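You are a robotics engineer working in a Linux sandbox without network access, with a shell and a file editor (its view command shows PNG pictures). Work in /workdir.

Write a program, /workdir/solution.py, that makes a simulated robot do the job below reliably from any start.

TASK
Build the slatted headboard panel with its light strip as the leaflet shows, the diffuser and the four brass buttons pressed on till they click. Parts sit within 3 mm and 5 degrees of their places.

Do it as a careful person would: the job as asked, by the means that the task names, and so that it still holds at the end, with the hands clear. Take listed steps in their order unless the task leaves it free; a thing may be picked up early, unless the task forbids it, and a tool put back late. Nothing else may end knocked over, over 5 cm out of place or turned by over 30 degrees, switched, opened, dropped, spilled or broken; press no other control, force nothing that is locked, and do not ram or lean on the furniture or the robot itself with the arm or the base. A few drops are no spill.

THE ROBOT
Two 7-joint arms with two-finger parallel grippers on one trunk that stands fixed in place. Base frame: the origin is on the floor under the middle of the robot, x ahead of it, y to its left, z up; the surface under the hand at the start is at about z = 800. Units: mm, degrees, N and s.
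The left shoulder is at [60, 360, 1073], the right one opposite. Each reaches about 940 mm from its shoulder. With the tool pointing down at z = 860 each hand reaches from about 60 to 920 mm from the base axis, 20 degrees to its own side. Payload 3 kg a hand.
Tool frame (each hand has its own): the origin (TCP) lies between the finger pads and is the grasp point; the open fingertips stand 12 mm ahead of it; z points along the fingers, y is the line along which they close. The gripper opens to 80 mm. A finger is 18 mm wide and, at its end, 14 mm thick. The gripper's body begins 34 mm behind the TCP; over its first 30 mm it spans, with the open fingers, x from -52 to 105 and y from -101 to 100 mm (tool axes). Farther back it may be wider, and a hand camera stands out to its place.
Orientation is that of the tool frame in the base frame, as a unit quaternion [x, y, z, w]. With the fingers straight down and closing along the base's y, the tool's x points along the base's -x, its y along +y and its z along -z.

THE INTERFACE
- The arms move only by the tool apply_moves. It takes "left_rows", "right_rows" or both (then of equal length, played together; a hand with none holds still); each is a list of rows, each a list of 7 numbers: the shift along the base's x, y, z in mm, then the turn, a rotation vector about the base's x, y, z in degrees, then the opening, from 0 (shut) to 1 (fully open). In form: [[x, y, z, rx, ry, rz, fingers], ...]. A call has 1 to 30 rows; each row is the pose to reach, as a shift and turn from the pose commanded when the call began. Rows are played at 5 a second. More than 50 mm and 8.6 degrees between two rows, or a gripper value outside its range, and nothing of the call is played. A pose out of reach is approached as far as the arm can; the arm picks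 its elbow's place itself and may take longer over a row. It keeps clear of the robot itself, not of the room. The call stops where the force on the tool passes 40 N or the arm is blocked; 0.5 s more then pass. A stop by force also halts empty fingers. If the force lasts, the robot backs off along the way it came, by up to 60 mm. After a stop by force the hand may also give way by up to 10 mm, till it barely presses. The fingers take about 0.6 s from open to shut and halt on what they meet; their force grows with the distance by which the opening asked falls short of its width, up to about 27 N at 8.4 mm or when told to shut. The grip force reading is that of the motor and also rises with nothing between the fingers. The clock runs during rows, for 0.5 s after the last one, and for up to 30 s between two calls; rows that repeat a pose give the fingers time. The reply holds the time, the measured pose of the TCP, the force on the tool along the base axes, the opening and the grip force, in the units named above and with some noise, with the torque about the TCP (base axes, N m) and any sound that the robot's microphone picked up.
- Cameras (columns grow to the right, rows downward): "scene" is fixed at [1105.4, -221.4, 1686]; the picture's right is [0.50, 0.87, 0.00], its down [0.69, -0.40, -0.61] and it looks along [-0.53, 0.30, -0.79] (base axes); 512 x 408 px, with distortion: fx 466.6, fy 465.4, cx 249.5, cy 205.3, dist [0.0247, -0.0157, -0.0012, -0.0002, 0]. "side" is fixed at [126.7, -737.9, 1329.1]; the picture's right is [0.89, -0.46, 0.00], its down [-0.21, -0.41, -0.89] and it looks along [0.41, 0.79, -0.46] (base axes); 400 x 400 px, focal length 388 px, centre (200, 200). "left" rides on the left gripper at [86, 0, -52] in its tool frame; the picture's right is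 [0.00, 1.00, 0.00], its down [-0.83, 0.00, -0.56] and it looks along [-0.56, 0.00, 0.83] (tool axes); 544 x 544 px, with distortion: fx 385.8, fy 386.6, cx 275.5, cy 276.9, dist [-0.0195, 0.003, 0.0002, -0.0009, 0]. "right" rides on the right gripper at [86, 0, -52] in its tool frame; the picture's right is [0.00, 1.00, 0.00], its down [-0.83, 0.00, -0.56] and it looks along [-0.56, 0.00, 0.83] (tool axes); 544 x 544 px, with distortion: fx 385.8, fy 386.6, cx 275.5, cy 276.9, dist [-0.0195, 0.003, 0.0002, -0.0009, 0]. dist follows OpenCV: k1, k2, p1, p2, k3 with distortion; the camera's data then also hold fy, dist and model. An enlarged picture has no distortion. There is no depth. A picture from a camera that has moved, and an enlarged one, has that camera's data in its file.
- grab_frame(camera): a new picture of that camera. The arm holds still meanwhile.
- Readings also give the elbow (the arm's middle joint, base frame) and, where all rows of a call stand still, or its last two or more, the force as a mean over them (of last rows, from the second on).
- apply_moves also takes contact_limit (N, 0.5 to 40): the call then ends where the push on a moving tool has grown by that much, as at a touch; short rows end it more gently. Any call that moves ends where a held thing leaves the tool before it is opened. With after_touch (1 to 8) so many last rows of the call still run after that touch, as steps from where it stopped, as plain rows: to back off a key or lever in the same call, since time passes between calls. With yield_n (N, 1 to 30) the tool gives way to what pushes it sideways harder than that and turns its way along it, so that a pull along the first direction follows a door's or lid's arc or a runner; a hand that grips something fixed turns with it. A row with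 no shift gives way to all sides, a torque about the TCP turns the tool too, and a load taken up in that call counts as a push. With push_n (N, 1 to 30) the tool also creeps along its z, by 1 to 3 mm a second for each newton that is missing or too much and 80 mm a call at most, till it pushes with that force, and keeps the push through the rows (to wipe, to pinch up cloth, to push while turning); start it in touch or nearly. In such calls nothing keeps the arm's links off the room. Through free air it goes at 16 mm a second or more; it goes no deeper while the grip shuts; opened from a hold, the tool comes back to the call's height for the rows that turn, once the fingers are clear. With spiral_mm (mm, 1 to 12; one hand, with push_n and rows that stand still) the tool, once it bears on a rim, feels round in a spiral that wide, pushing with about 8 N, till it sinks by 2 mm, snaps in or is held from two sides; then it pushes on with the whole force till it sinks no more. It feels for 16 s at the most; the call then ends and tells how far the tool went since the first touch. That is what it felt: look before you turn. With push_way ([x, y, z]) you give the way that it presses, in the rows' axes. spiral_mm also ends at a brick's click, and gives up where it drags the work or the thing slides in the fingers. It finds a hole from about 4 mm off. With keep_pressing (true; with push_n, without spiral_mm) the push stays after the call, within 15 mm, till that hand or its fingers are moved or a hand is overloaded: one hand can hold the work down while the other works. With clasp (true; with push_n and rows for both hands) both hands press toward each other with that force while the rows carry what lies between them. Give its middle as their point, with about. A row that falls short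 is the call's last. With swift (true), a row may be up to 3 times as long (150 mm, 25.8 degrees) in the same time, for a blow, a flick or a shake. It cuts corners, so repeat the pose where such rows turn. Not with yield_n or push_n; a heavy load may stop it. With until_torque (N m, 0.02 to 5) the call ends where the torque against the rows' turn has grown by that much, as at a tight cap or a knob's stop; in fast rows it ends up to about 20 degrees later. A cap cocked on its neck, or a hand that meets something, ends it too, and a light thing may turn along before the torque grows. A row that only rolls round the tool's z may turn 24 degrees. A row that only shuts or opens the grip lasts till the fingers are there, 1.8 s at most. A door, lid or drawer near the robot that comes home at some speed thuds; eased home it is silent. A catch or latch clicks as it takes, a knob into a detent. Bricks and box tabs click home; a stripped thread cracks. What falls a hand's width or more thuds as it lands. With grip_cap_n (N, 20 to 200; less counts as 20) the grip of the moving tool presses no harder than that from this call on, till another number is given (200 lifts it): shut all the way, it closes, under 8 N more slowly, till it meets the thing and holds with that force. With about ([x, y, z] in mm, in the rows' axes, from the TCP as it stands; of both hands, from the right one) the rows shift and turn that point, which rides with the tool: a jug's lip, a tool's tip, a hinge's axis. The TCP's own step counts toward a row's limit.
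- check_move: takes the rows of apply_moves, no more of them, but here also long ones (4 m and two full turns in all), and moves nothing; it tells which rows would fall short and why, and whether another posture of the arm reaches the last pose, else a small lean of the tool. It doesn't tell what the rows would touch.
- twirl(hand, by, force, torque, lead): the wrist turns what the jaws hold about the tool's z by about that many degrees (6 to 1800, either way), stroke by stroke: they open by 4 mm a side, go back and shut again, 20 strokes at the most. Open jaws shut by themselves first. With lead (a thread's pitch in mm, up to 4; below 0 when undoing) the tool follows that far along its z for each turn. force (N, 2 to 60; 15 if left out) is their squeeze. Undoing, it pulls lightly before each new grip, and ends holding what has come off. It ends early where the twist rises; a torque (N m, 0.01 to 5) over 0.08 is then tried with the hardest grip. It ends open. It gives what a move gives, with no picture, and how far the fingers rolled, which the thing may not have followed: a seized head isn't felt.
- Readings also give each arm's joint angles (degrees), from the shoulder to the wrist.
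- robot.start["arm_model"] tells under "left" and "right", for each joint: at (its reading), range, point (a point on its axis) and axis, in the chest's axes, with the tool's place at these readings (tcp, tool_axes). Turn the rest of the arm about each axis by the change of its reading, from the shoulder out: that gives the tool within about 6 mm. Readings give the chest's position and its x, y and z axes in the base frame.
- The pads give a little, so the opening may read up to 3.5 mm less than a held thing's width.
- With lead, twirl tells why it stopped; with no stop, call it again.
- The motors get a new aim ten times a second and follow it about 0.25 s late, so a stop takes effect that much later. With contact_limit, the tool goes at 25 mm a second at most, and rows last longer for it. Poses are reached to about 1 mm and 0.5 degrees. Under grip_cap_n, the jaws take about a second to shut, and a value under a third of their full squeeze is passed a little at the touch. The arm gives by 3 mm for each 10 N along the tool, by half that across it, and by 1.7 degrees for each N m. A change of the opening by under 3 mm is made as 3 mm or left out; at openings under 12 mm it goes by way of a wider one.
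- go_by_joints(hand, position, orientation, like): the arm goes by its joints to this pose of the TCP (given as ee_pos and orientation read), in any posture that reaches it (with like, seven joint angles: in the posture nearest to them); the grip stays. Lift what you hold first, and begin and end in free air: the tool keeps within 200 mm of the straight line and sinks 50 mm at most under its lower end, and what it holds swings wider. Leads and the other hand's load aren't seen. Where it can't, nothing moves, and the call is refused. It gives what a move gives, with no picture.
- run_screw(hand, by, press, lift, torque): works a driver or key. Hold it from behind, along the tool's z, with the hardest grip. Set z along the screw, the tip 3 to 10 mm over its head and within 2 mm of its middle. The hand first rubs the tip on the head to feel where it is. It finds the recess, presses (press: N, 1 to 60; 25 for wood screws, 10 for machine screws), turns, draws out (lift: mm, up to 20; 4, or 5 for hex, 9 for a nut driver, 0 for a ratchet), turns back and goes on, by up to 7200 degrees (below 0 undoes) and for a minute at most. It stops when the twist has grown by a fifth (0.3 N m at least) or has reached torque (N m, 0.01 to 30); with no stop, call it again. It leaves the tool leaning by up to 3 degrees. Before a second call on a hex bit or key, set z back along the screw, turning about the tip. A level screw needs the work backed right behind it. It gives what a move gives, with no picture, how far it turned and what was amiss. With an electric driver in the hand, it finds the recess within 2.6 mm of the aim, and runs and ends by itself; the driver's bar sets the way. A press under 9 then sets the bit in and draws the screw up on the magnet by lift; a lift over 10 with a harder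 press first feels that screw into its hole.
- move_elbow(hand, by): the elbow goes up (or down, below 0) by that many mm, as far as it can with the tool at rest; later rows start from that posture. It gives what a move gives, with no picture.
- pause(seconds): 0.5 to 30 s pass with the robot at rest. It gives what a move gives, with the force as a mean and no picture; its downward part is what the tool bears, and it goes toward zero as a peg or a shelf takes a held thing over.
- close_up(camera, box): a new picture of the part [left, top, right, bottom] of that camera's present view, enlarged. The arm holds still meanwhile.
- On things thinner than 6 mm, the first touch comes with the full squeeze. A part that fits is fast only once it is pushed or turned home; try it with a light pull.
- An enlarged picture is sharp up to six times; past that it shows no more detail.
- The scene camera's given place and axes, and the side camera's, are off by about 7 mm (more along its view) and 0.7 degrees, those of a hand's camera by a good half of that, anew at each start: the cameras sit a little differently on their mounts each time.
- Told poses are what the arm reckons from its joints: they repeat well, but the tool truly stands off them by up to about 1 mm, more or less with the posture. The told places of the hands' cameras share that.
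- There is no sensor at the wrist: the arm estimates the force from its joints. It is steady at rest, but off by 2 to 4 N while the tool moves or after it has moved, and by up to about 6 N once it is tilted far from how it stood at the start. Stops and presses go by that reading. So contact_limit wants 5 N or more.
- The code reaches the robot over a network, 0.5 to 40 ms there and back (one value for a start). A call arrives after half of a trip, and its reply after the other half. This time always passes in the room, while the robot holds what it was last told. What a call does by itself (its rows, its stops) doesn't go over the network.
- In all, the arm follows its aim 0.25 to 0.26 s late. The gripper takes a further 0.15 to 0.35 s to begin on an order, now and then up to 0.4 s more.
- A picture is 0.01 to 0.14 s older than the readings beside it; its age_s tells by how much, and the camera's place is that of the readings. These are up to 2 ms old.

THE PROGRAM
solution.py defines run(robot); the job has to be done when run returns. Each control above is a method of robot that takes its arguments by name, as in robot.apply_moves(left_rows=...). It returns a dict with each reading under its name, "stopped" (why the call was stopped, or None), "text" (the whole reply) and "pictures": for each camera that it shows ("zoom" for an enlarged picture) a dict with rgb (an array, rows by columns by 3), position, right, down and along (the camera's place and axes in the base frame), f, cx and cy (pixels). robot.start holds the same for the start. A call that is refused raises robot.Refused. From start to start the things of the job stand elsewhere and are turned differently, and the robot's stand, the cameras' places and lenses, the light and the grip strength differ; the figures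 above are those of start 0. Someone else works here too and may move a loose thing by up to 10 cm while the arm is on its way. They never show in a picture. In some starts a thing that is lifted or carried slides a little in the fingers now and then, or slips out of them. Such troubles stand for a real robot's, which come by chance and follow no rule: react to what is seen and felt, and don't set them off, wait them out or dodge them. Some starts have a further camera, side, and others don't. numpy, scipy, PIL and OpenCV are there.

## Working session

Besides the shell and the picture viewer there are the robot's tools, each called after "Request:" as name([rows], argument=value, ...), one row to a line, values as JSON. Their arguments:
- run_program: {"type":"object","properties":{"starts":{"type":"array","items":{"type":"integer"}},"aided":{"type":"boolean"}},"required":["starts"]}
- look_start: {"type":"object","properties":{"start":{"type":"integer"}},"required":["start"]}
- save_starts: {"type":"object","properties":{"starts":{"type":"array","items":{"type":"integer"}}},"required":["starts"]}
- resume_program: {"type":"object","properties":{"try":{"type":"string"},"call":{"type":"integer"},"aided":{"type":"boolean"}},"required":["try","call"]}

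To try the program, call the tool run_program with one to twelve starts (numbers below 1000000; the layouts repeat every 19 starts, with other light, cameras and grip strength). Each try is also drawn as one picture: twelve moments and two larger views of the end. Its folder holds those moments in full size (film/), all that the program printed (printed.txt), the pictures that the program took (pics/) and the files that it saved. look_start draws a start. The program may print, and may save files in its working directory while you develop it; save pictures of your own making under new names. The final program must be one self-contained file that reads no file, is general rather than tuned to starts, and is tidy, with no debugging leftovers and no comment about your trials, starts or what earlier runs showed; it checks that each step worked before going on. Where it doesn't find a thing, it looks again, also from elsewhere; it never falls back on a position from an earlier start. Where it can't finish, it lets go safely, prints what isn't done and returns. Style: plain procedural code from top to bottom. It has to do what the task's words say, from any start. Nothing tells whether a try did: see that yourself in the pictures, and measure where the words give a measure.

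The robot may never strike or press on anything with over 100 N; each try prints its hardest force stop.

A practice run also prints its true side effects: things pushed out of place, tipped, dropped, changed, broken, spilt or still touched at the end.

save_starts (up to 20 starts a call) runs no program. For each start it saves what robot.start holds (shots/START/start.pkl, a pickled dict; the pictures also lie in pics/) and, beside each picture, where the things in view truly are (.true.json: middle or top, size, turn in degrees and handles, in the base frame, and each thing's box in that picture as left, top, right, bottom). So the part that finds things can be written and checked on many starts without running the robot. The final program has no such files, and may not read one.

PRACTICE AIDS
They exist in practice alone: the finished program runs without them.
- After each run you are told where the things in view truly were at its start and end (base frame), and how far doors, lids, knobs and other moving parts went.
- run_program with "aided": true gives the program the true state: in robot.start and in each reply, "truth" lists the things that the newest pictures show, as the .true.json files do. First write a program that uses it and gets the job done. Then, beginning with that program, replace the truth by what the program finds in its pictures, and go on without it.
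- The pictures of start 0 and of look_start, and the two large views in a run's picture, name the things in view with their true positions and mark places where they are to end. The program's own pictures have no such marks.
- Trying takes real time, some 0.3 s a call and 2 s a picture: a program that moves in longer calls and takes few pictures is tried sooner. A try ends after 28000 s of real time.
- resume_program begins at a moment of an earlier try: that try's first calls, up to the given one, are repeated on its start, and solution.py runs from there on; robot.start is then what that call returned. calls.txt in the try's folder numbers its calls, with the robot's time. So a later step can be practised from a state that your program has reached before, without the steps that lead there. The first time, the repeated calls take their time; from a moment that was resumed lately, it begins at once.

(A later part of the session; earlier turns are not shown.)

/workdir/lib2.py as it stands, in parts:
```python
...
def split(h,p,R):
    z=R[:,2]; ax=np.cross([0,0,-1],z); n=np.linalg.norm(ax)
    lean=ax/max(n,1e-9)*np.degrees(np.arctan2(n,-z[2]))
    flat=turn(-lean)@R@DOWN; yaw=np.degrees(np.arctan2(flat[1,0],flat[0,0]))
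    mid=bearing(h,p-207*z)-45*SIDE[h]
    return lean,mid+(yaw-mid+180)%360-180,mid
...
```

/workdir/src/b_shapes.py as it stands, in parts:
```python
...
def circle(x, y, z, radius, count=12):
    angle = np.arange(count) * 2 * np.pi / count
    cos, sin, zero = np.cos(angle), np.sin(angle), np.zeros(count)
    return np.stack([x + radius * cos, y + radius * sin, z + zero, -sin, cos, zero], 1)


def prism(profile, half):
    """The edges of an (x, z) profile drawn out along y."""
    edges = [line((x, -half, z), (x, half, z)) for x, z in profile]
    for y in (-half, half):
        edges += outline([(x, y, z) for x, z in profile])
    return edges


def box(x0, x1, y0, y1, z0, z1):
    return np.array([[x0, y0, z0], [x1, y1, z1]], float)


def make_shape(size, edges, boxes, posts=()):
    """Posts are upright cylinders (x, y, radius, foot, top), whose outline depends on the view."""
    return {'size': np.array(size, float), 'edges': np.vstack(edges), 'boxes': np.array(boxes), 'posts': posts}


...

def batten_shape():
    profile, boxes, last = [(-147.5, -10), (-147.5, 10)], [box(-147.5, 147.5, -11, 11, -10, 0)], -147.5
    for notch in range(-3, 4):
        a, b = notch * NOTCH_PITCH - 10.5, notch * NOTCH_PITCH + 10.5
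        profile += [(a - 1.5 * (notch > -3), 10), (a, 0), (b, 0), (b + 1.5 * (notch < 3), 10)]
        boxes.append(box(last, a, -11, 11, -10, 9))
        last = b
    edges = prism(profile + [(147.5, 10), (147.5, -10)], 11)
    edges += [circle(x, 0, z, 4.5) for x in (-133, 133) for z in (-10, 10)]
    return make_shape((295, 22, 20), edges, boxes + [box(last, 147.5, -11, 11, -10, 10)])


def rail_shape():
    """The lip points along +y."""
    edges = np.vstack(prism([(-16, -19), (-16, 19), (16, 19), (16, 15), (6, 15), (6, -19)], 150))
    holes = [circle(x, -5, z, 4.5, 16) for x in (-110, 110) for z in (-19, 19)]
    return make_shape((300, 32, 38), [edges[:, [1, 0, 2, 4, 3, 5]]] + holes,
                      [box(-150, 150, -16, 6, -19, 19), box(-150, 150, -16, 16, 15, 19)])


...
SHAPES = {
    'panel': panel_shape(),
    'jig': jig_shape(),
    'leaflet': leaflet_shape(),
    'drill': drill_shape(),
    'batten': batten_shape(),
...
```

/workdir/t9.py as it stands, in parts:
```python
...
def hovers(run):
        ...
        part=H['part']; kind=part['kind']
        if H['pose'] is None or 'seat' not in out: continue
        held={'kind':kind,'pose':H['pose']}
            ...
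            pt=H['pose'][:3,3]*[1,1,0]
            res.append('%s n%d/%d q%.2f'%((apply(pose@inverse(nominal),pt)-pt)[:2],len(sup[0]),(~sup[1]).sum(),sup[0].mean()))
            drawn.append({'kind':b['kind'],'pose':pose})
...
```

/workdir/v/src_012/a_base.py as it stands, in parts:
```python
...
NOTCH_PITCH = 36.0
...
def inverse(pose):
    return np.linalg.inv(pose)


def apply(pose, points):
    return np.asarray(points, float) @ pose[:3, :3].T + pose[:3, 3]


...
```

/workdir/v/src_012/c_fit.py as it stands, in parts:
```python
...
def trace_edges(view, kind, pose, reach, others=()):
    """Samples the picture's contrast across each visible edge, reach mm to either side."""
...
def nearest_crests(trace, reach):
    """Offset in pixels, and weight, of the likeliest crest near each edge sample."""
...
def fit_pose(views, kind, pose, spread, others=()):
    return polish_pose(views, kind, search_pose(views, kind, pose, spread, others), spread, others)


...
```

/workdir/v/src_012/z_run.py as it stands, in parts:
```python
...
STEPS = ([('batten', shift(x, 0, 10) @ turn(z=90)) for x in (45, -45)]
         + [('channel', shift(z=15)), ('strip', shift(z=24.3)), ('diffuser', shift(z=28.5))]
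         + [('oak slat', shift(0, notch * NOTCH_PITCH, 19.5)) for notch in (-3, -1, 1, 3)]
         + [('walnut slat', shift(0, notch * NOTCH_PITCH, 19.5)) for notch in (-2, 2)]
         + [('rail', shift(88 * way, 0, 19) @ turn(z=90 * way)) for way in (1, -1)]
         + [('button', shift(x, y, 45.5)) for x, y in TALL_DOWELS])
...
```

View /workdir/v/a.png

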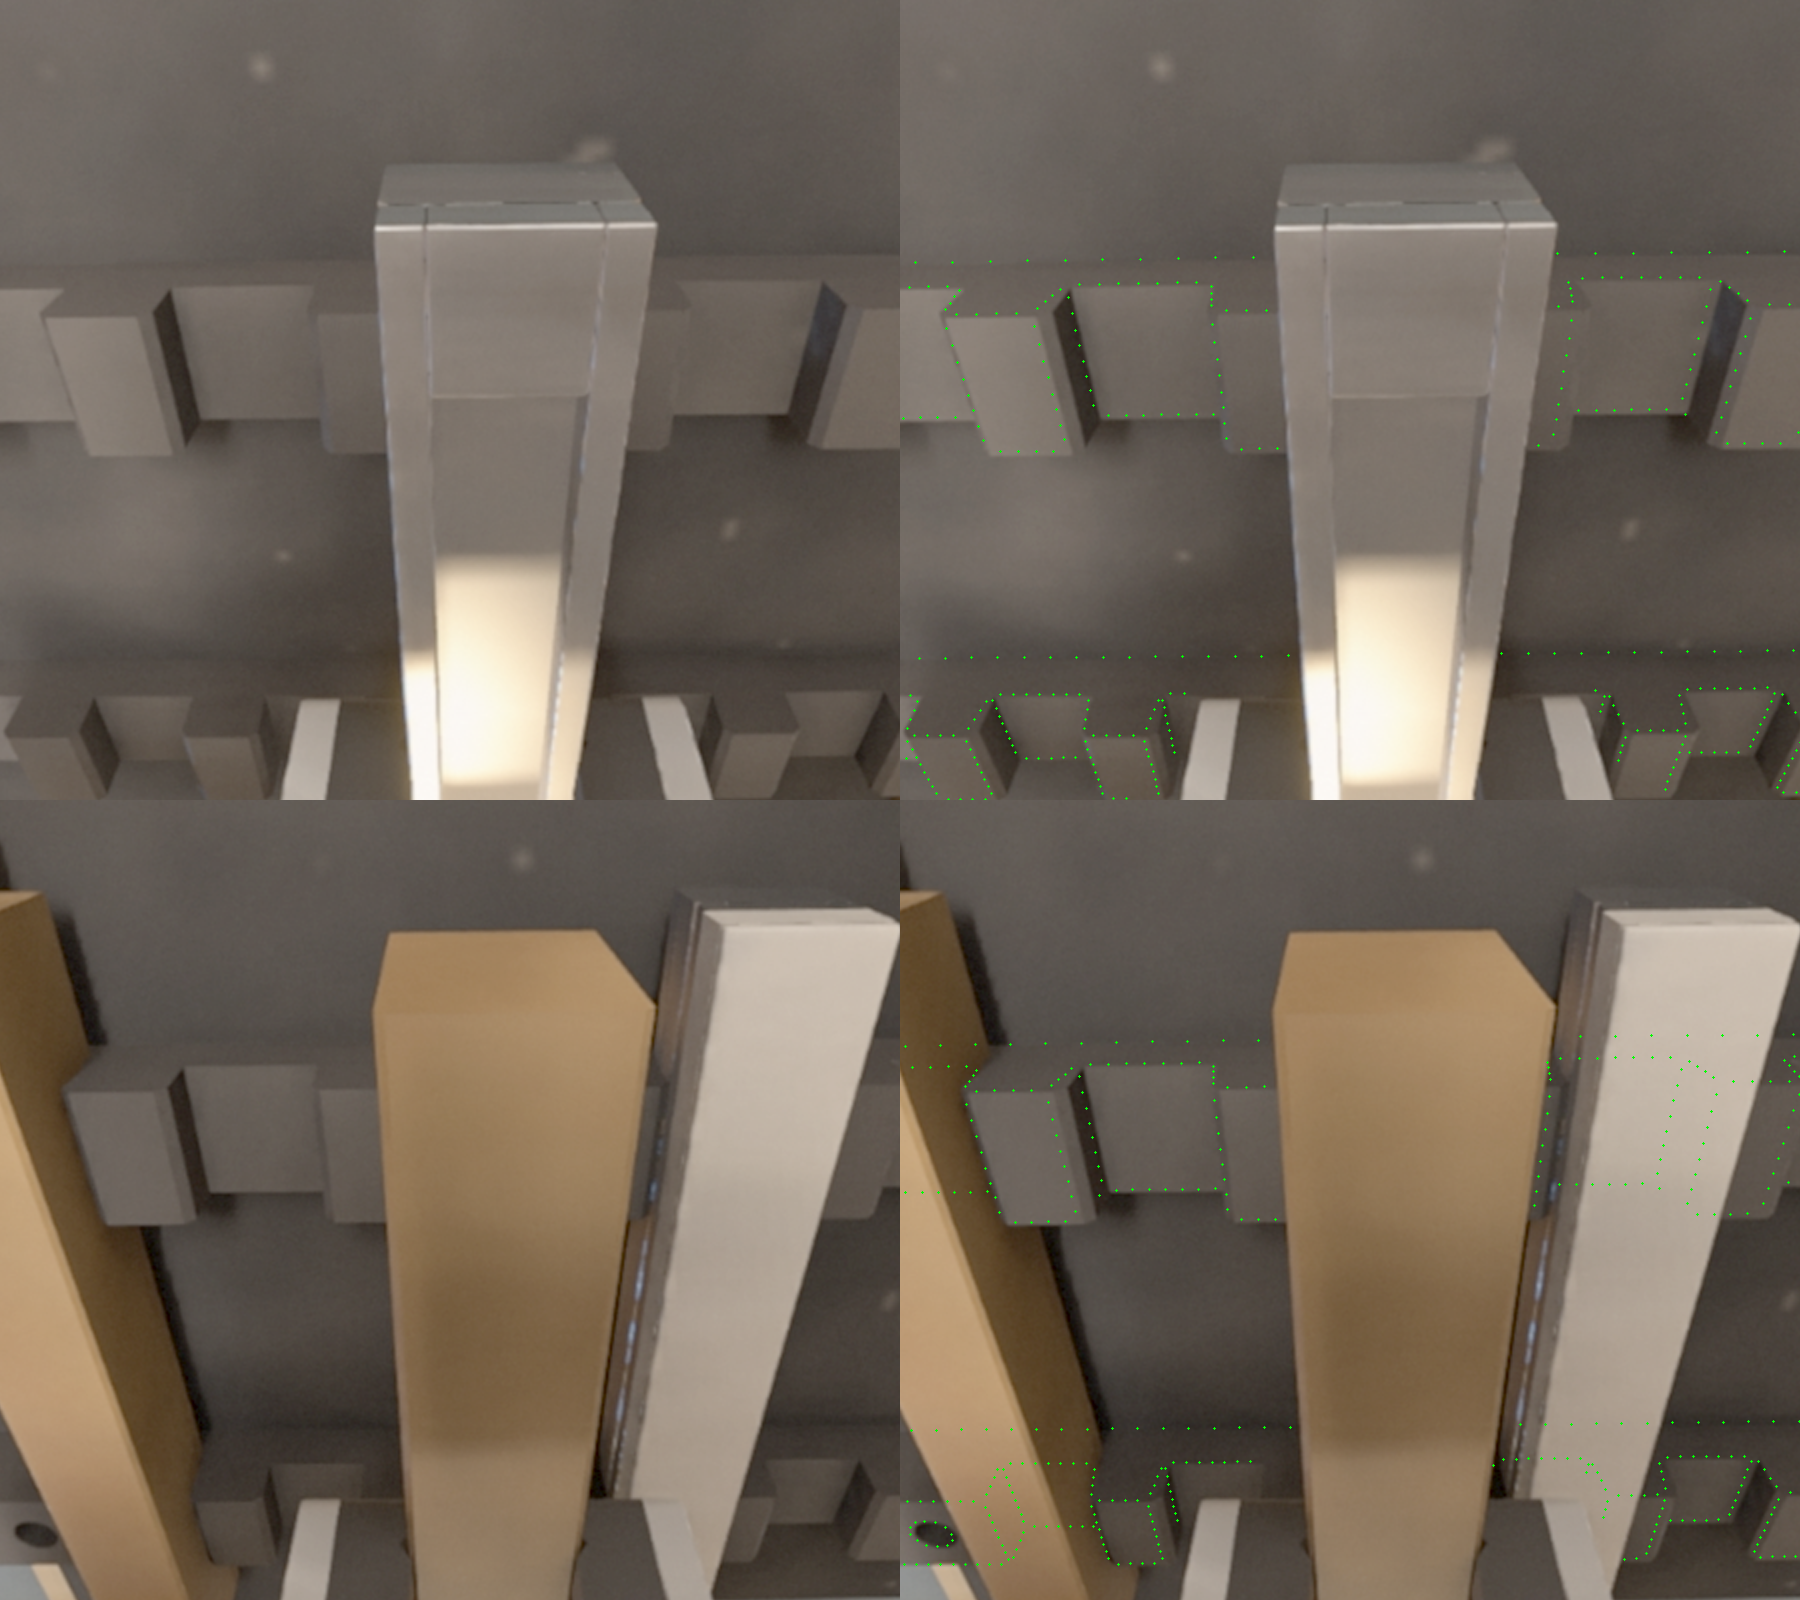

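```bash
cd /workdir; export OMP_NUM_THREADS=1; cat > v/t10.py <<'E'
from t9 import *
data=[(c,H,v) for s in ('45','20','23') for c,H,v,out in hovers('013_start'+s) if H['part']['kind']=='channel' and H['pose'] is not None]
def shape(cw,ch,w):
    profile, boxes, last = [(-147.5, -10), (-147.5, 10)], [box(-147.5, 147.5, -11, 11, -10, 0)], -147.5
    for notch in range(-3, 4):
        a, b = notch * NOTCH_PITCH - w, notch * NOTCH_PITCH + w
        profile += [(a-cw, 10),(a,10-ch), (a, 0), (b, 0),(b,10-ch), (b + cw, 10)]
        boxes += [box(last, a, -11, 11, -10, 10-ch),box(last+cw, a-cw, -11, 11, -10, 10)]
        last = b
    edges = prism(profile + [(147.5, 10), (147.5, -10)], 11)
    return make_shape((295, 22, 20), edges, boxes + [box(last, 147.5, -11, 11, -10, 10)])
for cw,ch,w in [(1.5,1.5,10.5),(1,1,10.5),(2,2,10.5),(1.5,2.5,10.5),(1.5,1.5,10.3),(1.5,1.5,10.7),(1.5,1.5,10.2),(1.2,1.2,10.5)]:
    SHAPES['batten']=shape(cw,ch,w); q=[];o=[]
    for c,H,v in data:
        held={'kind':'channel','pose':H['pose']}
        for k,se in STEPS[:2]:
            pose=fit_pose([v],'batten',se,(1.5,1.5,0.5,0.1,0.05,0.2),[held]); 
            tr=trace_edges(v,'batten',pose,0.8,[held]); off,wt=nearest_crests(tr,0.8)
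            q.append(np.average(np.minimum(abs(off),1.5),weights=wt)); o.append((pose-se)[:3,3])
    print(cw,ch,w,np.round(q,2),np.mean(q).round(3),np.round(o,2)[:,1])
E
PYTHONPATH=. python v/t10.py
```

```text
Traceback (most recent call last):
  File "/workdir/v/t10.py", line 1, in <module>
    from t9 import *
  File "/workdir/t9.py", line 1, in <module>
    from off import *
  File "/workdir/off.py", line 2, in <module>
    import tools
  File "/workdir/tools.py", line 1, in <module>
    import pickle, json, numpy as np, cv2, glob
ModuleNotFoundError: No module named 'cv2'
```

```bash
cd /workdir; export OMP_NUM_THREADS=1; mv v/t10.py t10.py; python t10.py
```

```text
1.5 1.5 10.5 [0.34 0.36 0.39 0.4  0.43 0.42] 0.39 [ 1.14  0.94  1.21  1.05 -0.93 -0.2 ]
1 1 10.5 [0.46 0.56 0.43 0.6  0.48 0.62] 0.524 [ 1.09  0.95  1.24  1.07 -1.01 -0.21]
2 2 10.5 [0.54 0.5  0.58 0.53 0.57 0.52] 0.541 [ 1.16  0.97  1.38  1.09 -0.72 -0.18]
1.5 2.5 10.5 [0.48 0.47 0.57 0.51 0.56 0.48] 0.512 [ 1.13  1.07  1.3   1.14 -0.91 -0.17]
1.5 1.5 10.3 [0.23 0.26 0.3  0.36 0.3  0.32] 0.295 [ 1.09  0.94  1.24  1.07 -0.98 -0.18]
1.5 1.5 10.7 [0.51 0.49 0.54 0.55 0.54 0.57] 0.532 [ 1.11  0.97  1.18  1.04 -0.61 -0.19]
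1.5 1.5 10.2 [0.29 0.33 0.35 0.4  0.35 0.37] 0.349 [ 1.11  0.95  1.22  1.06 -1.01 -0.19]
1.2 1.2 10.5 [0.37 0.43 0.38 0.49 0.42 0.5 ] 0.431 [ 1.11  0.98  1.27  1.07 -0.96 -0.18]
```

```bash
cd /workdir; export OMP_NUM_THREADS=1; python - <<'E'
s=open('src/b_shapes.py').read()
a=s.index('def batten_shape'); b=s.index('def rail_shape')
s=s[:a]+'''def batten_shape():
    profile, teeth, last = [(-147.5, -10), (-147.5, 10)], [], -147.5
    for notch in range(-3, 4):
        a, b = notch * NOTCH_PITCH - 10.3, notch * NOTCH_PITCH + 10.3
        profile += [(a - 1.5, 10), (a, 8.5), (a, 0), (b, 0), (b, 8.5), (b + 1.5, 10)]
        teeth.append(box(last, a, -11, 11, -10, 8.5))
        last = b
    edges = prism(profile + [(147.5, 10), (147.5, -10)], 11)
    edges += [circle(x, 0, z, 4.5) for x in (-133, 133) for z in (-10, 10)]
    teeth.append(box(last, 147.5, -11, 11, -10, 8.5))
    crowns = [tooth + [[1.5, 0, 0], [-1.5, 0, 1.5]] for tooth in teeth]
    return make_shape((295, 22, 20), edges, [box(-147.5, 147.5, -11, 11, -10, 0)] + teeth + crowns)


'''+s[b:]
open('src/b_shapes.py','w').write(s)
s=open('t9.py').read()
s=s.replace("res.append('%s n%d/%d q%.2f'%((apply(pose@inverse(nominal),pt)-pt)[:2],len(sup[0]),(~sup[1]).sum(),sup[0].mean()))",
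"low=np.array(out.split('[')[1].split(']')[0].split(),float)[:2]; res.append('%s n%d q%.2f'%((apply(pose@inverse(nominal),pt)-pt)[:2].round(1),len(sup[0]),sup[0].sum()/(len(sup[0])+1)))")
s=s.replace("if H['pose'] is None or 'seat' not in out: continue","if H['pose'] is None or 'seat' not in out or kind in('batten','rail'): continue")
open('t9.py','w').write(s)
E
python t9.py 20 45 23 41 19 37 | sed 's/  */ /g'
```

```text
20 96 l channe [ 0. -0.] [0.1 1.3] n302 q0.57 | [0.2 1.2] n250 q0.63 => lowe[ 0.61 0.46 -0.17] seat[ 0.14 -0.16 -0.49]
20 130 l strip [0. 0.] [-0.1 0.3] n46 q0.85 => lowe[-0.19 -0.05 0.61] seat[ 0.09 -0.16 -0.09]
20 150 l diffus [-0. 1.] [ 0.1 -0.3] n16 q0.67 => lowe[ 0.4 -0.06 0.69] seat[ 0.16 0.3 -0.07]
20 190 l oak sl [ -1. -108.] [0.5 0.3] n175 q0.53 | [0.3 0.2] n151 q0.70 => lowe[ 0.07 0.51 -0.72] seat[ 0.34 0.7 -0.4 ]
20 214 l oak sl [ -1. -37.] [0.4 0.8] n219 q0.57 | [0.2 1.2] n178 q0.63 => lowe[0.31 0.01 8.2 ] felt[ 0.34 -0.32 -0.98] seat[ 0.31 1.33 -0.18]
20 259 l oak sl [ 1. 36.] [-1.3 1.9] n225 q0.54 | [-1. 1.8] n225 q0.44 => lowe[ 0.21 0.52 12.8 ] felt[-0.11 0.38 1.19] seat[-0.75 -0.66 -1.03]
20 280 l oak sl [ -2. 108.] [ 0. -1.] n51 q0.56 | [-0.9 -0.3] n155 q0.66 => lowe[-0.73 0.04 -0.89] seat[-0.43 -0.41 -0.62]
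20 302 l walnut [ -1. -72.] [-0.4 -0.3] n115 q0.58 | [-0.4 -0.4] n97 q0.79 => lowe[-0.06 -0.24 -0.83] seat[-0.43 -0.19 -0.78]
20 325 r walnut [-1. 72.] [ 0.1 -1.4] n67 q0.80 | [-0. -0.9] n120 q0.79 => lowe[ 0.3 -0.22 7.75] felt[-0.28 -0.68 -0.9 ] seat[-0.29 -0.31 -1.06]
20 410 r button [ -93. -111.] [-0.3 0.3] n45 q0.85 => lowe[-0.4 0.05 7.93] felt[-0.21 -0.76 1.81] seat[-0.25 -0.38 1.32]
20 449 r button [-93. 112.] [-0.4 -0.7] n20 q0.80 => lowe[-0.22 0.45 1.96] seat[-0.12 -0.38 1.05]
45 95 l channe [-0. -1.] [-0.2 1.2] n327 q0.75 | [0.1 0.9] n268 q0.79 => lowe[0.51 0.36 0.63] seat[ 0.29 -0.13 -0.24]
45 115 l strip [ 0. -1.] [ 0.5 -0. ] n48 q0.90 => lowe[-0.07 0.14 0.55] seat[-0. 0.44 0.34]
45 137 l diffus [-1. -0.] [-0.2 -0.1] n27 q0.57 => lowe[ 0.5 -0.33 1.3 ] seat[ 0.6 -0.43 0.16]
45 165 l oak sl [ -1. -109.] [1.5 0.7] n136 q0.68 | [ 0.6 -0.3] n170 q0.77 => lowe[ 0.19 0.28 -0.06] seat[-0.1 -0.7 -1.96] seat[-0.25 -0.43 0.75]
45 193 l oak sl [ -1. -36.] [0.3 1.5] n234 q0.77 | [0.3 0.9] n171 q0.73 => lowe[ 0.07 -0.09 -0.37] seat[-0.18 0.84 -0.53]
45 215 l oak sl [-1. 35.] [0.1 1.6] n248 q0.73 | [0.3 1.4] n179 q0.75 => lowe[ 0.49 0.08 -0.16] seat[ 0.05 -0.44 -0.11]
45 255 r oak sl [ -0. 108.] [ 0.7 -1.1] n158 q0.78 | [0.7 2.7] n10 q0.12 => lowe[0.77 0.04 9.95] felt[ 1.25 -1.67 0.83] seat[ 0.62 -1.29 -0.25]
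45 277 l walnut [ -1. -72.] [ 0. -0.6] n94 q0.73 | [ 0.1 -1.2] n116 q0.77 => lowe[ 0.65 -0.46 -0.47] seat[ 0.12 -0.47 -0.61]
45 299 l walnut [-1. 71.] [ 0.1 -0.1] n90 q0.80 | [0.1 0.1] n104 q0.79 => lowe[ 0.63 0.4 -0.13] seat[ 0.19 -0.52 -1.42]
45 364 r button [ -94. -112.] [ 1.5 -0.5] n46 q0.83 => lowe[ 0.15 -0.92 1.26] seat[ 0.36 -0.94 1.44]
45 384 r button [-93. 109.] [ 0.5 -1.1] n22 q0.76 => lowe[ 0.2 -0.1 0.72] seat[ 0.92 -0.5 1.16]
45 405 r button [ 91. -113.] [ 0.5 -1.2] n31 q0.71 => lowe[-0.03 -0.05 12.47] felt[-0.72 -3.55 2.97] seat[ 0.97 -1.12 2.47] seat[ 0.95 -0.94 1.4 ]
45 434 r button [ 92. 110.] [ 0.8 -1. ] n21 q0.81 => lowe[0.54 0.53 1.82] seat[ 0.97 -0.6 1.27]
23 100 l channe [ 1. -1.] [-1.5 -0.8] n304 q0.73 | [-0.9 -0.2] n245 q0.74 => lowe[ 0.25 -0.17 0.46] seat[ 0.34 -0.19 0.1 ]
23 122 l strip [ 1. -0.] [0.1 0.3] n44 q0.89 => lowe[-0.13 -0.06 0.51] seat[-0.23 -0.3 0.72]
23 144 l diffus [-1. -1.] [ 0.1 -0.5] n23 q0.59 => lowe[0.33 0.21 1.33] seat[0.2 0.11 0.01]
23 169 l oak sl [ 0. -109.] [1. 0.4] n145 q0.67 | [-0.2 -0.5] n169 q0.77 => lowe[ 0.38 -0.2 0.74] seat[ 0.61 -0.08 0.02]
23 191 l oak sl [ 0. -36.] [1.9 1. ] n223 q0.61 | [ 0.2 -0.5] n180 q0.76 => lowe[ 0.24 0.03 -0.28] seat[ 0.74 -0. -0.03]
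23 213 l oak sl [ 0. 36.] [1.1 0.3] n226 q0.61 | [0.5 0.2] n177 q0.77 => lowe[ 0.35 -0.61 0.76] seat[ 0.45 -0.54 0.16]
23 235 l oak sl [ 1. 108.] [ 0.4 -0.4] n100 q0.68 | [0.3 0.1] n156 q0.78 => lowe[ 0.29 -0.39 0.15] seat[ 0.71 -0.24 -0.38]
23 256 l walnut [ 0. -73.] [ 0.8 -0.4] n95 q0.67 | [ 0.2 -0.4] n125 q0.73 => lowe[ 0.45 -0.46 -0.17] seat[-0.18 -0.6 -0.47]
23 276 l walnut [-0. 72.] [2.8 0.9] n88 q0.70 | [ 0.5 -0.2] n114 q0.75 => lowe[ 0.24 -0.04 -0.19] seat[ 0.77 0.1 -0.34]
23 343 r button [ -94. -106.] [0.2 0.9] n46 q0.80 => lowe[0.13 0.31 7.56] felt[ 0.03 3.71 -0.64] seat[-0.36 -0.05 1.38]
23 368 r button [-94. 112.] [ 0.1 -1.3] n10 q0.76 => lowe[-0.04 0.56 1.38] seat[-0.15 -0.36 1.08]
23 392 r button [ 92. -112.] [-0.4 -0.2] n29 q0.72 => lowe[0.01 0.03 7.08] felt[-0.49 -0.02 1.27] seat[-0.62 -0.46 1.46]
23 416 r button [ 91. 108.] [-1.9 -1.4] n11 q0.77 => lowe[ 0.7 -0.77 4.57] seat[-0.21 -0.45 1.87]
41 97 l channe [1. 1.] [-1.5 -0.3] n308 q0.62 | [-0.6 0.3] n251 q0.68 => lowe[-0.05 -0.4 0.23] seat[-0.53 -0.09 0.07]
41 122 r strip [0. 0.] [ 0.2 -0.1] n54 q0.71 => lowe[0.03 0.66 0.44] seat[-0.21 -0.03 0.37]
41 145 l diffus [-1. 1.] [-0.6 -0.3] n16 q0.67 => lowe[ 0.16 -0.32 0.84] seat[ 0.35 -0.69 0.32]
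41 170 l oak sl [ -0. -108.] [ 0.8 -0.3] n164 q0.54 | [ 0. -0.6] n189 q0.71 => lowe[ 0.91 -0.28 -0.13] seat[ 0.51 -0.37 0.12]
41 190 l oak sl [ -0. -36.] [-0.3 0. ] n222 q0.63 | [-0.2 -0.1] n194 q0.65 => lowe[-0.2 -0.46 -0.89] seat[ 0.34 -0.41 -0.37]
41 210 l oak sl [-0. 36.] [-0.1 -0.2] n238 q0.59 | [-0.3 -0.1] n196 q0.69 => lowe[ 0.43 -0.36 -0.18] seat[-0.07 -1.17 -0.72]
41 230 l oak sl [ 0. 108.] [-0.3 -1.5] n77 q0.57 | [-0.7 -1.2] n153 q0.72 => lowe[-0.02 0.06 8.82] felt[ 0.57 -0.95 -1.23] seat[-0.2 -1.29 -0.81]
41 251 l walnut [ 0. -72.] [ 0.2 -1.2] n98 q0.67 | [ 0.1 -1.2] n108 q0.63 => lowe[ 0.09 -0.77 -0.04] seat[ 0.06 -1.08 -0.09]
41 272 r walnut [ 1. 73.] [ 0.7 -0.3] n112 q0.80 | [-1.5 0.5] n69 q0.71 => lowe[ 0.26 -0.28 0.94] seat[-0.2 -0.4 -0.54]
19 99 l channe [-0. -0.] [-0.1 0.2] n309 q0.76 | [-0. 1.] n260 q0.77 => lowe[ 0.62 -0.07 -0.16] seat[ 0.4 -0.15 -0.75]
19 119 l strip [0. 0.] [0.7 0. ] n46 q0.95 => lowe[-0.27 -0.39 0.34] seat[-0.31 -0.84 1.1 ]
19 141 l diffus [ 0. -1.] [ 0.7 -1. ] n29 q0.59 => lowe[ 0.75 -0.35 4.91] felt[0.26 3.9 0.65] seat[ 0.33 2.82 -0.45]
37 133 r channe [1. 0.] [0. 0.5] n326 q0.73 | [-0.2 1. ] n270 q0.75 => lowe[-0.36 0.58 -0.08] seat[-0.51 0.42 -0.39]
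37 155 r strip [-0. -0.] [-1. 0.6] n55 q0.83 => lowe[-0.26 0.91 0.19] seat[ 0.19 1.09 -0.55]
37 177 l diffus [-1. 1.] [-1. 0.6] n16 q0.71 => lowe[ 0.2 -0.37 0.72] seat[ 0.45 -0.48 -0.3 ]
37 201 l oak sl [ 0. -109.] [0.4 1.1] n176 q0.53 | [0.1 1.3] n150 q0.72 => lowe[ 0.6 -0.65 9.08] felt[-1.42 2.61 -1.17] seat[-1.58 1.91 -0.74] seat[-1.61 1.81 -0.58]
37 248 l oak sl [ -0. -109.] [-1.1 2. ] n172 q0.55 | [-1.4 2.2] n150 q0.72 => lowe[0.63 0.03 9.44] felt[-1.22 2.71 -0.59] seat[-1.67 2.03 -0.39]
```

```bash
cd /workdir && wc -l src/*.py && cat build.py && cat dbg.py && cat src/a_base.py src/b_shapes.py
```

```text
   77 src/a_base.py
  166 src/b_shapes.py
  189 src/c_fit.py
   59 src/d_panel.py
  228 src/e_find.py
   60 src/f_buttons.py
  262 src/g_arm.py
  178 src/h_survey.py
  145 src/i_plan.py
  176 src/j_handle.py
  136 src/k_seat.py
   42 src/z_run.py
 1718 total
"""build.py [final] [stop=N] [resume=RUN:STEP] [extra=FILE] [key=value]"""
import sys,glob,base64,pickle,zlib
src=''.join(open(f).read() for f in sorted(glob.glob('/workdir/src/[a-z]_*.py')))
opt=dict(a.split('=') for a in sys.argv[1:] if '=' in a)
if 'final' in sys.argv: src=''.join(l for l in src.splitlines(True) if not l.rstrip().endswith('#DBG'))
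else:
    O={k:eval(v) for k,v in opt.items() if k not in('resume','extra')}
    if 'resume' in opt:
        run,step=opt['resume'].split(':'); f=glob.glob(f'/workdir/runs/{run}*/state_{int(step):02d}.z')[0]
        b=open(f,'rb').read(); O['state']=base64.b64encode(b).decode(); print('resume',f.split('/')[3],'call',pickle.loads(zlib.decompress(b))[0])
    src+=open('/workdir/dbg.py').read()+'OPT = %r\n'%O
    if 'extra' in opt: src+=open(opt['extra']).read()
open('/workdir/solution.py','w').write(src); compile(src,'solution.py','exec')


# ---- development aids
import pickle, base64, zlib, time
np.set_printoptions(precision=2, suppress=True, linewidth=220)
CALLS = [0]
def dbg(*a):
    line = ' '.join(['[%d]' % CALLS[0]] + [str(round(float(x), 2) if isinstance(x, (float, np.floating)) else x) for x in a])
    open('log.txt', 'a').write(line + '\n')
def dbg_text():
    return [l for l in STATE['reply']['text'].split('\n') if not l.startswith(('left_', 'right_', 'chest', 'time_s'))]
def dbg_reply(hand, options):
    extra = [l for l in STATE['reply']['text'].split('\n') if 'heard' in l.lower()]
    if extra: dbg('  SOUND', extra)
    open('joints.txt', 'a').write('%d %s %s %s\n' % (CALLS[0], hand, ' '.join('%.0f' % a for a in reading(hand, 'joint angles')), ' '.join('%.0f' % a for a in tool_pose(hand)[:3, 3])))
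def dbg_part(tag, p):
    dbg(tag, p['kind'], p['pose'][:3, 3].round(1), 'yaw %.1f tilt %.1f clarity %.2f' % (heading(p['pose'][:, 0]), tilt_of(p['pose']), p['clarity']))
def dbg_parts(tag):
    dbg(tag, ' '.join('%s(%d,%d|%.2f)' % (p['kind'][:3], *p['pose'][:2, 3], p['clarity']) for p in STATE['parts'] if not p['placed']))
def dbg_offset(aim, kind, attempt):
    o = OPT.get('offset', {}).get(kind)
    return aim @ shift(o[0], o[1]) @ turn(z=o[2]) if o and attempt == 0 else aim
def dbg_save(tag, **k):
    open('%s_%04d.pkl' % (tag, CALLS[0]), 'wb').write(pickle.dumps({'parts': STATE['parts'], **k}))
def dbg_hover(view, part, pose):
    dbg_save('hover', part=part, pose=pose, views=[view['call']])
def dbg_check(views, part, seat):
    dbg_save('check', part=part, seat=seat, views=[v['call'] for v in views])
_snap = snap
def snap(hand):
    view = _snap(hand)
    view['call'] = CALLS[0]
    rgb = STATE['reply']['pictures'][hand]['rgb']
    open('view_%04d.pkl' % CALLS[0], 'wb').write(pickle.dumps({**{k: v for k, v in view.items() if k != 'image'}, 'sum': int(rgb[::7, ::7].sum()), 'tint': STATE['tint']}))
    return view
_survey = survey
def survey():
    return 'state' in OPT or _survey()
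class Counting:
    def __init__(s, r): s.r = r; s.start = r.start; s.Refused = r.Refused
    def __getattr__(s, n):
        f = getattr(s.r, n)
        def g(**k):
            CALLS[0] += 1
            return f(**k)
        return g
def dbg_checkpoint(index, end=False):
    d = {k: v for k, v in STATE.items() if k not in ('robot', 'dbg')}
    d['reply'] = {k: v for k, v in d['reply'].items() if k not in ('pictures', 'truth')}
    open('state_%02d.z' % (99 if end else index), 'wb').write(zlib.compress(pickle.dumps((CALLS[0], index, d))))
    dbg('==== step', index, STEPS[index][0] if index < len(STEPS) else 'end', 'cpu %.0f' % time.process_time())
    return index >= OPT.get('stop', 99)
def dbg_resume():
    STATE['robot'] = Counting(STATE['robot'])
    if 'state' not in OPT: return None
    CALLS[0], index, d = pickle.loads(zlib.decompress(base64.b64decode(OPT['state'])))
    STATE.update(d)
    return index
"""Builds the slatted headboard panel with its light strip.

Lengths are in mm, angles in degrees and poses are 4 x 4 matrices. Once the panel is found,
all poses are given in its frame: origin in the middle of its top face, x away from the robot.
A part's own frame lies in the middle of its bounding box, x along the part and z up.
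"""
from contextlib import suppress
from itertools import islice

import cv2
import numpy as np
from scipy.ndimage import gaussian_filter1d, maximum_filter1d
from scipy.spatial.transform import Rotation

HANDS = ('left', 'right')
SIDE = {'left': 1, 'right': -1}
BOARD_LEVEL = -12.0
TABLE_LEVEL = -24.0
SHORT_DOWELS = [(x, y) for x in (-45, 45) for y in (-133, 133)]
TALL_DOWELS = [(x, y) for x in (-93, 93) for y in (-110, 110)]
NOTCH_PITCH = 36.0

STATE = {}


# ---------------------------------------------------------------- poses

def shift(x=0.0, y=0.0, z=0.0):
    pose = np.eye(4)
    pose[:3, 3] = x, y, z
    return pose


def turn(x=0.0, y=0.0, z=0.0):
    """The pose that turns by this rotation vector."""
    pose = np.eye(4)
    pose[:3, :3] = Rotation.from_rotvec([x, y, z], degrees=True).as_matrix()
    return pose


def twist(values):
    return shift(*values[:3]) @ turn(*values[3:6])


def turn_vector(pose):
    return Rotation.from_matrix(pose[:3, :3]).as_rotvec(degrees=True)


def inverse(pose):
    return np.linalg.inv(pose)


def apply(pose, points):
    return np.asarray(points, float) @ pose[:3, :3].T + pose[:3, 3]


def length(vector):
    return np.linalg.norm(vector, axis=-1)


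def heading(vector):
    return np.degrees(np.arctan2(vector[1], vector[0]))


def tilt_of(pose):
    return np.degrees(np.arccos(np.clip(pose[2, 2], -1, 1)))


def apart(a, b):
    """Distance and angle between two poses."""
    return length(a[:3, 3] - b[:3, 3]), length(turn_vector(a @ inverse(b)))


def lattice(*axes):
    return np.stack(np.meshgrid(*axes, indexing='ij'), -1).reshape(-1, len(axes)).astype(float)


# ---------------------------------------------------------------- shapes
# An edge is a list of samples (point, direction); a box is (low corner, high corner).

def line(a, b):
    a, b = np.array(a, float), np.array(b, float)
    span = length(b - a)
    count = int(np.ceil(span / (3 if span < 45 else 6)))
    steps = (np.arange(count)[:, None] + 0.75) / (count + 0.5)
    return np.hstack([a + (b - a) * steps, np.tile((b - a) / span, (count, 1))])


def outline(corners):
    return [line(a, b) for a, b in zip(corners, corners[1:] + corners[:1])]


def rectangle(x, y, z, middle=0.0):
    return outline([(middle - x, -y, z), (middle + x, -y, z), (middle + x, y, z), (middle - x, y, z)])


def circle(x, y, z, radius, count=12):
    angle = np.arange(count) * 2 * np.pi / count
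    cos, sin, zero = np.cos(angle), np.sin(angle), np.zeros(count)
    return np.stack([x + radius * cos, y + radius * sin, z + zero, -sin, cos, zero], 1)


def prism(profile, half):
    """The edges of an (x, z) profile drawn out along y."""
    edges = [line((x, -half, z), (x, half, z)) for x, z in profile]
    for y in (-half, half):
        edges += outline([(x, y, z) for x, z in profile])
    return edges


def box(x0, x1, y0, y1, z0, z1):
    return np.array([[x0, y0, z0], [x1, y1, z1]], float)


def make_shape(size, edges, boxes, posts=()):
    """Posts are upright cylinders (x, y, radius, foot, top), whose outline depends on the view."""
    return {'size': np.array(size, float), 'edges': np.vstack(edges), 'boxes': np.array(boxes), 'posts': posts}


def bridge_shape(height, groove):
    """A slat or the channel: a bar with two notches underneath."""
    top, foot, notch = height / 2, -height / 2, 4 - height / 2
    underside = [(80, foot), (56.5, foot), (56.5, notch), (33.5, notch), (33.5, foot)]
    edges = prism([(-80, top), (80, top)] + underside + [(-x, z) for x, z in underside[::-1]], 10)
    boxes = [box(a, b, -10, 10, foot, top - groove) for a, b in ((-80, -56.5), (-33.5, 33.5), (56.5, 80))]
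    boxes.append(box(-80, 80, -10, 10, notch, top - groove))
    if groove:
        edges += rectangle(65.5, 6.5, top) + rectangle(65.5, 6.5, top - groove)
        boxes += [box(-80, 80, a, a + 3.5, notch, top) for a in (-10, 6.5)]
        boxes += [box(a, a + 14.5, -10, 10, notch, top) for a in (-80, 65.5)]
    return make_shape((160, 20, height), edges, boxes)


def batten_shape():
    profile, teeth, last = [(-147.5, -10), (-147.5, 10)], [], -147.5
    for notch in range(-3, 4):
        a, b = notch * NOTCH_PITCH - 10.3, notch * NOTCH_PITCH + 10.3
        profile += [(a - 1.5, 10), (a, 8.5), (a, 0), (b, 0), (b, 8.5), (b + 1.5, 10)]
        teeth.append(box(last, a, -11, 11, -10, 8.5))
        last = b
    edges = prism(profile + [(147.5, 10), (147.5, -10)], 11)
    edges += [circle(x, 0, z, 4.5) for x in (-133, 133) for z in (-10, 10)]
    teeth.append(box(last, 147.5, -11, 11, -10, 8.5))
    crowns = [tooth + [[1.5, 0, 0], [-1.5, 0, 1.5]] for tooth in teeth]
    return make_shape((295, 22, 20), edges, [box(-147.5, 147.5, -11, 11, -10, 0)] + teeth + crowns)


def rail_shape():
    """The lip points along +y."""
    edges = np.vstack(prism([(-16, -19), (-16, 19), (16, 19), (16, 15), (6, 15), (6, -19)], 150))
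    holes = [circle(x, -5, z, 4.5, 16) for x in (-110, 110) for z in (-19, 19)]
    return make_shape((300, 32, 38), [edges[:, [1, 0, 2, 4, 3, 5]]] + holes,
                      [box(-150, 150, -16, 6, -19, 19), box(-150, 150, -16, 16, 15, 19)])


def plain_shape(size, marks):
    x, y, z = np.array(size) / 2
    return make_shape(size, prism([(-x, -z), (-x, z), (x, z), (x, -z)], y) + marks, [box(-x, x, -y, y, -z, z)])


def panel_shape():
    """The frame lies in the middle of the top face."""
    posts = [(x, y, 4, 0, 11) for x, y in SHORT_DOWELS] + [(x, y, 4, 0, 45) for x, y in TALL_DOWELS]
    tips = [circle(x, y, top + 3, 2.4, 8) for x, y, _, _, top in posts]
    boxes = [box(x - 2.8, x + 2.8, y - 2.8, y + 2.8, 0, top) for x, y, _, _, top in posts]
    return make_shape((210, 300, 12), rectangle(105, 150, 0) + tips, boxes + [box(-105, 105, -150, 150, -12, 0)], posts)


def jig_shape():
    """The work board and the four corners that hold the panel, in the panel's frame."""
    corner = (box(75, 116, 150, 161, BOARD_LEVEL, 0), box(105, 116, 120, 161, BOARD_LEVEL, 0))
    corners = [np.sort(part * [x, y, 1], 0) for part in corner for x in (-1, 1) for y in (-1, 1)]
    return make_shape((340, 900, 12), rectangle(170, 450, BOARD_LEVEL, -40),
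                      [box(-210, 130, -450, 450, TABLE_LEVEL, BOARD_LEVEL)] + corners)


def leaflet_shape():
    """The leaning card with its ruled boxes, and its foot plate. The frame lies in the middle of the lower edge."""
    def on_card(y, up):
        return up * 0.5, y, up * 0.866

    edges = outline([on_card(-210, 7), on_card(210, 7), on_card(210, 304), on_card(-210, 304)])
    edges += [line(on_card(-202, up), on_card(202, up)) for up in (14.5, 102, 190, 278)]
    edges += [line(on_card(y, 15), on_card(y, 278)) for y in (-202, 101, 202)]
    steps = [box(up * 0.5 + 1, 160, -210, 210, 0, up * 0.866) for up in range(8, 305, 8)]
    return make_shape((160, 420, 264), edges, steps + [box(4, 200, -210, 210, 0, 3)])


def drill_shape():
    """The nose of the drill that overhangs the bench. The frame lies in the bit's tip, z along the bit."""
    posts = [(0, 0, 3.2, 0, 45), (0, 0, 20, 45, 100), (0, 0, 28, 100, 260)]
    boxes = [box(-0.7 * r, 0.7 * r, -0.7 * r, 0.7 * r, foot, top) for _, _, r, foot, top in posts]
    rims = [circle(0, 0, 0, 3.2), circle(0, 0, 45, 8.5, 24), circle(0, 0, 92, 20.5, 48), circle(0, 0, 113, 26, 48)]
    return make_shape((56, 56, 260), rims, boxes, posts)


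LED_PLACES = (np.arange(8) - 3.5) * 15
SHAPES = {
    'panel': panel_shape(),
    'jig': jig_shape(),
    'leaflet': leaflet_shape(),
    'drill': drill_shape(),
    'batten': batten_shape(),
    'channel': bridge_shape(18, 5),
    'strip': plain_shape((130, 12, 10.6), [edge for x in LED_PLACES for edge in rectangle(3, 3, 5.6, x)]),
    'diffuser': plain_shape((160, 20, 9), rectangle(65.5, 6.5, -4.5)),
    'oak slat': bridge_shape(27, 0),
    'walnut slat': bridge_shape(27, 0),
    'rail': rail_shape(),
    'button': make_shape((18, 18, 15), [circle(0, 0, -7.5, 9, 28)], [box(-8, 8, -8, 8, -7.5, 7.5)]),
}


def post_edges(eye, x, y, radius, foot, top):
    toward = np.arctan2(eye[1] - y, eye[0] - x)
    spread = np.arccos(min(radius / np.hypot(eye[0] - x, eye[1] - y), 1))
    rims = [(x + radius * np.cos(angle), y + radius * np.sin(angle)) for angle in (toward - spread, toward + spread)]
    return [line((*rim, foot), (*rim, top)) for rim in rims]


def button_edges(eye):
    """What this eye sees of a button: the rims of its base, hole and dome, and its outline."""
    base, shoulder = SHAPES['button']['edges'], circle(0, 0, 3.7, 9, 28)
    outward = base[:, :3] * [1 / 9, 1 / 9, 0]
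    side_seen = ((eye - base[:, :3]) * outward).sum(1) > 0
    dome_seen = ((eye - shoulder[:, :3]) * (outward + [0, 0, 1])).sum(1) > 0
    edges = [base[side_seen | (eye[2] < -7.5)], shoulder[side_seen | dome_seen]]
    if np.hypot(*eye[:2]) > 0.2 * length(eye):
        edges += post_edges(eye, 0, 0, 9, -7.5, 3.7)
    if eye[2] < -0.25 * length(eye):
        edges.append(circle(0, 0, -7.5, 4.2, 20))
    axes = np.linalg.svd([eye - [0, 0, -5]])[2][[1, 2, 0]]
    dome = circle(0, 0, 0, 12.5, 40).reshape(-1, 2, 3) @ axes + [[0, 0, -5], [0, 0, 0]]
    return np.vstack(edges + [dome[dome[:, 0, 2] > 4.5].reshape(-1, 6)])


def finger_boxes(gap):
    """Both fingers in the tool frame."""
    steps = ((14, -6, 12), (18, -15, -6), (22, -24, -15), (26, -34, -24))
    one = [box(-9, 9, gap / 2, gap / 2 + thickness, back, front) for thickness, back, front in steps]
    return np.array(one + [np.sort(part * [1, -1, 1], 0) for part in one])
```

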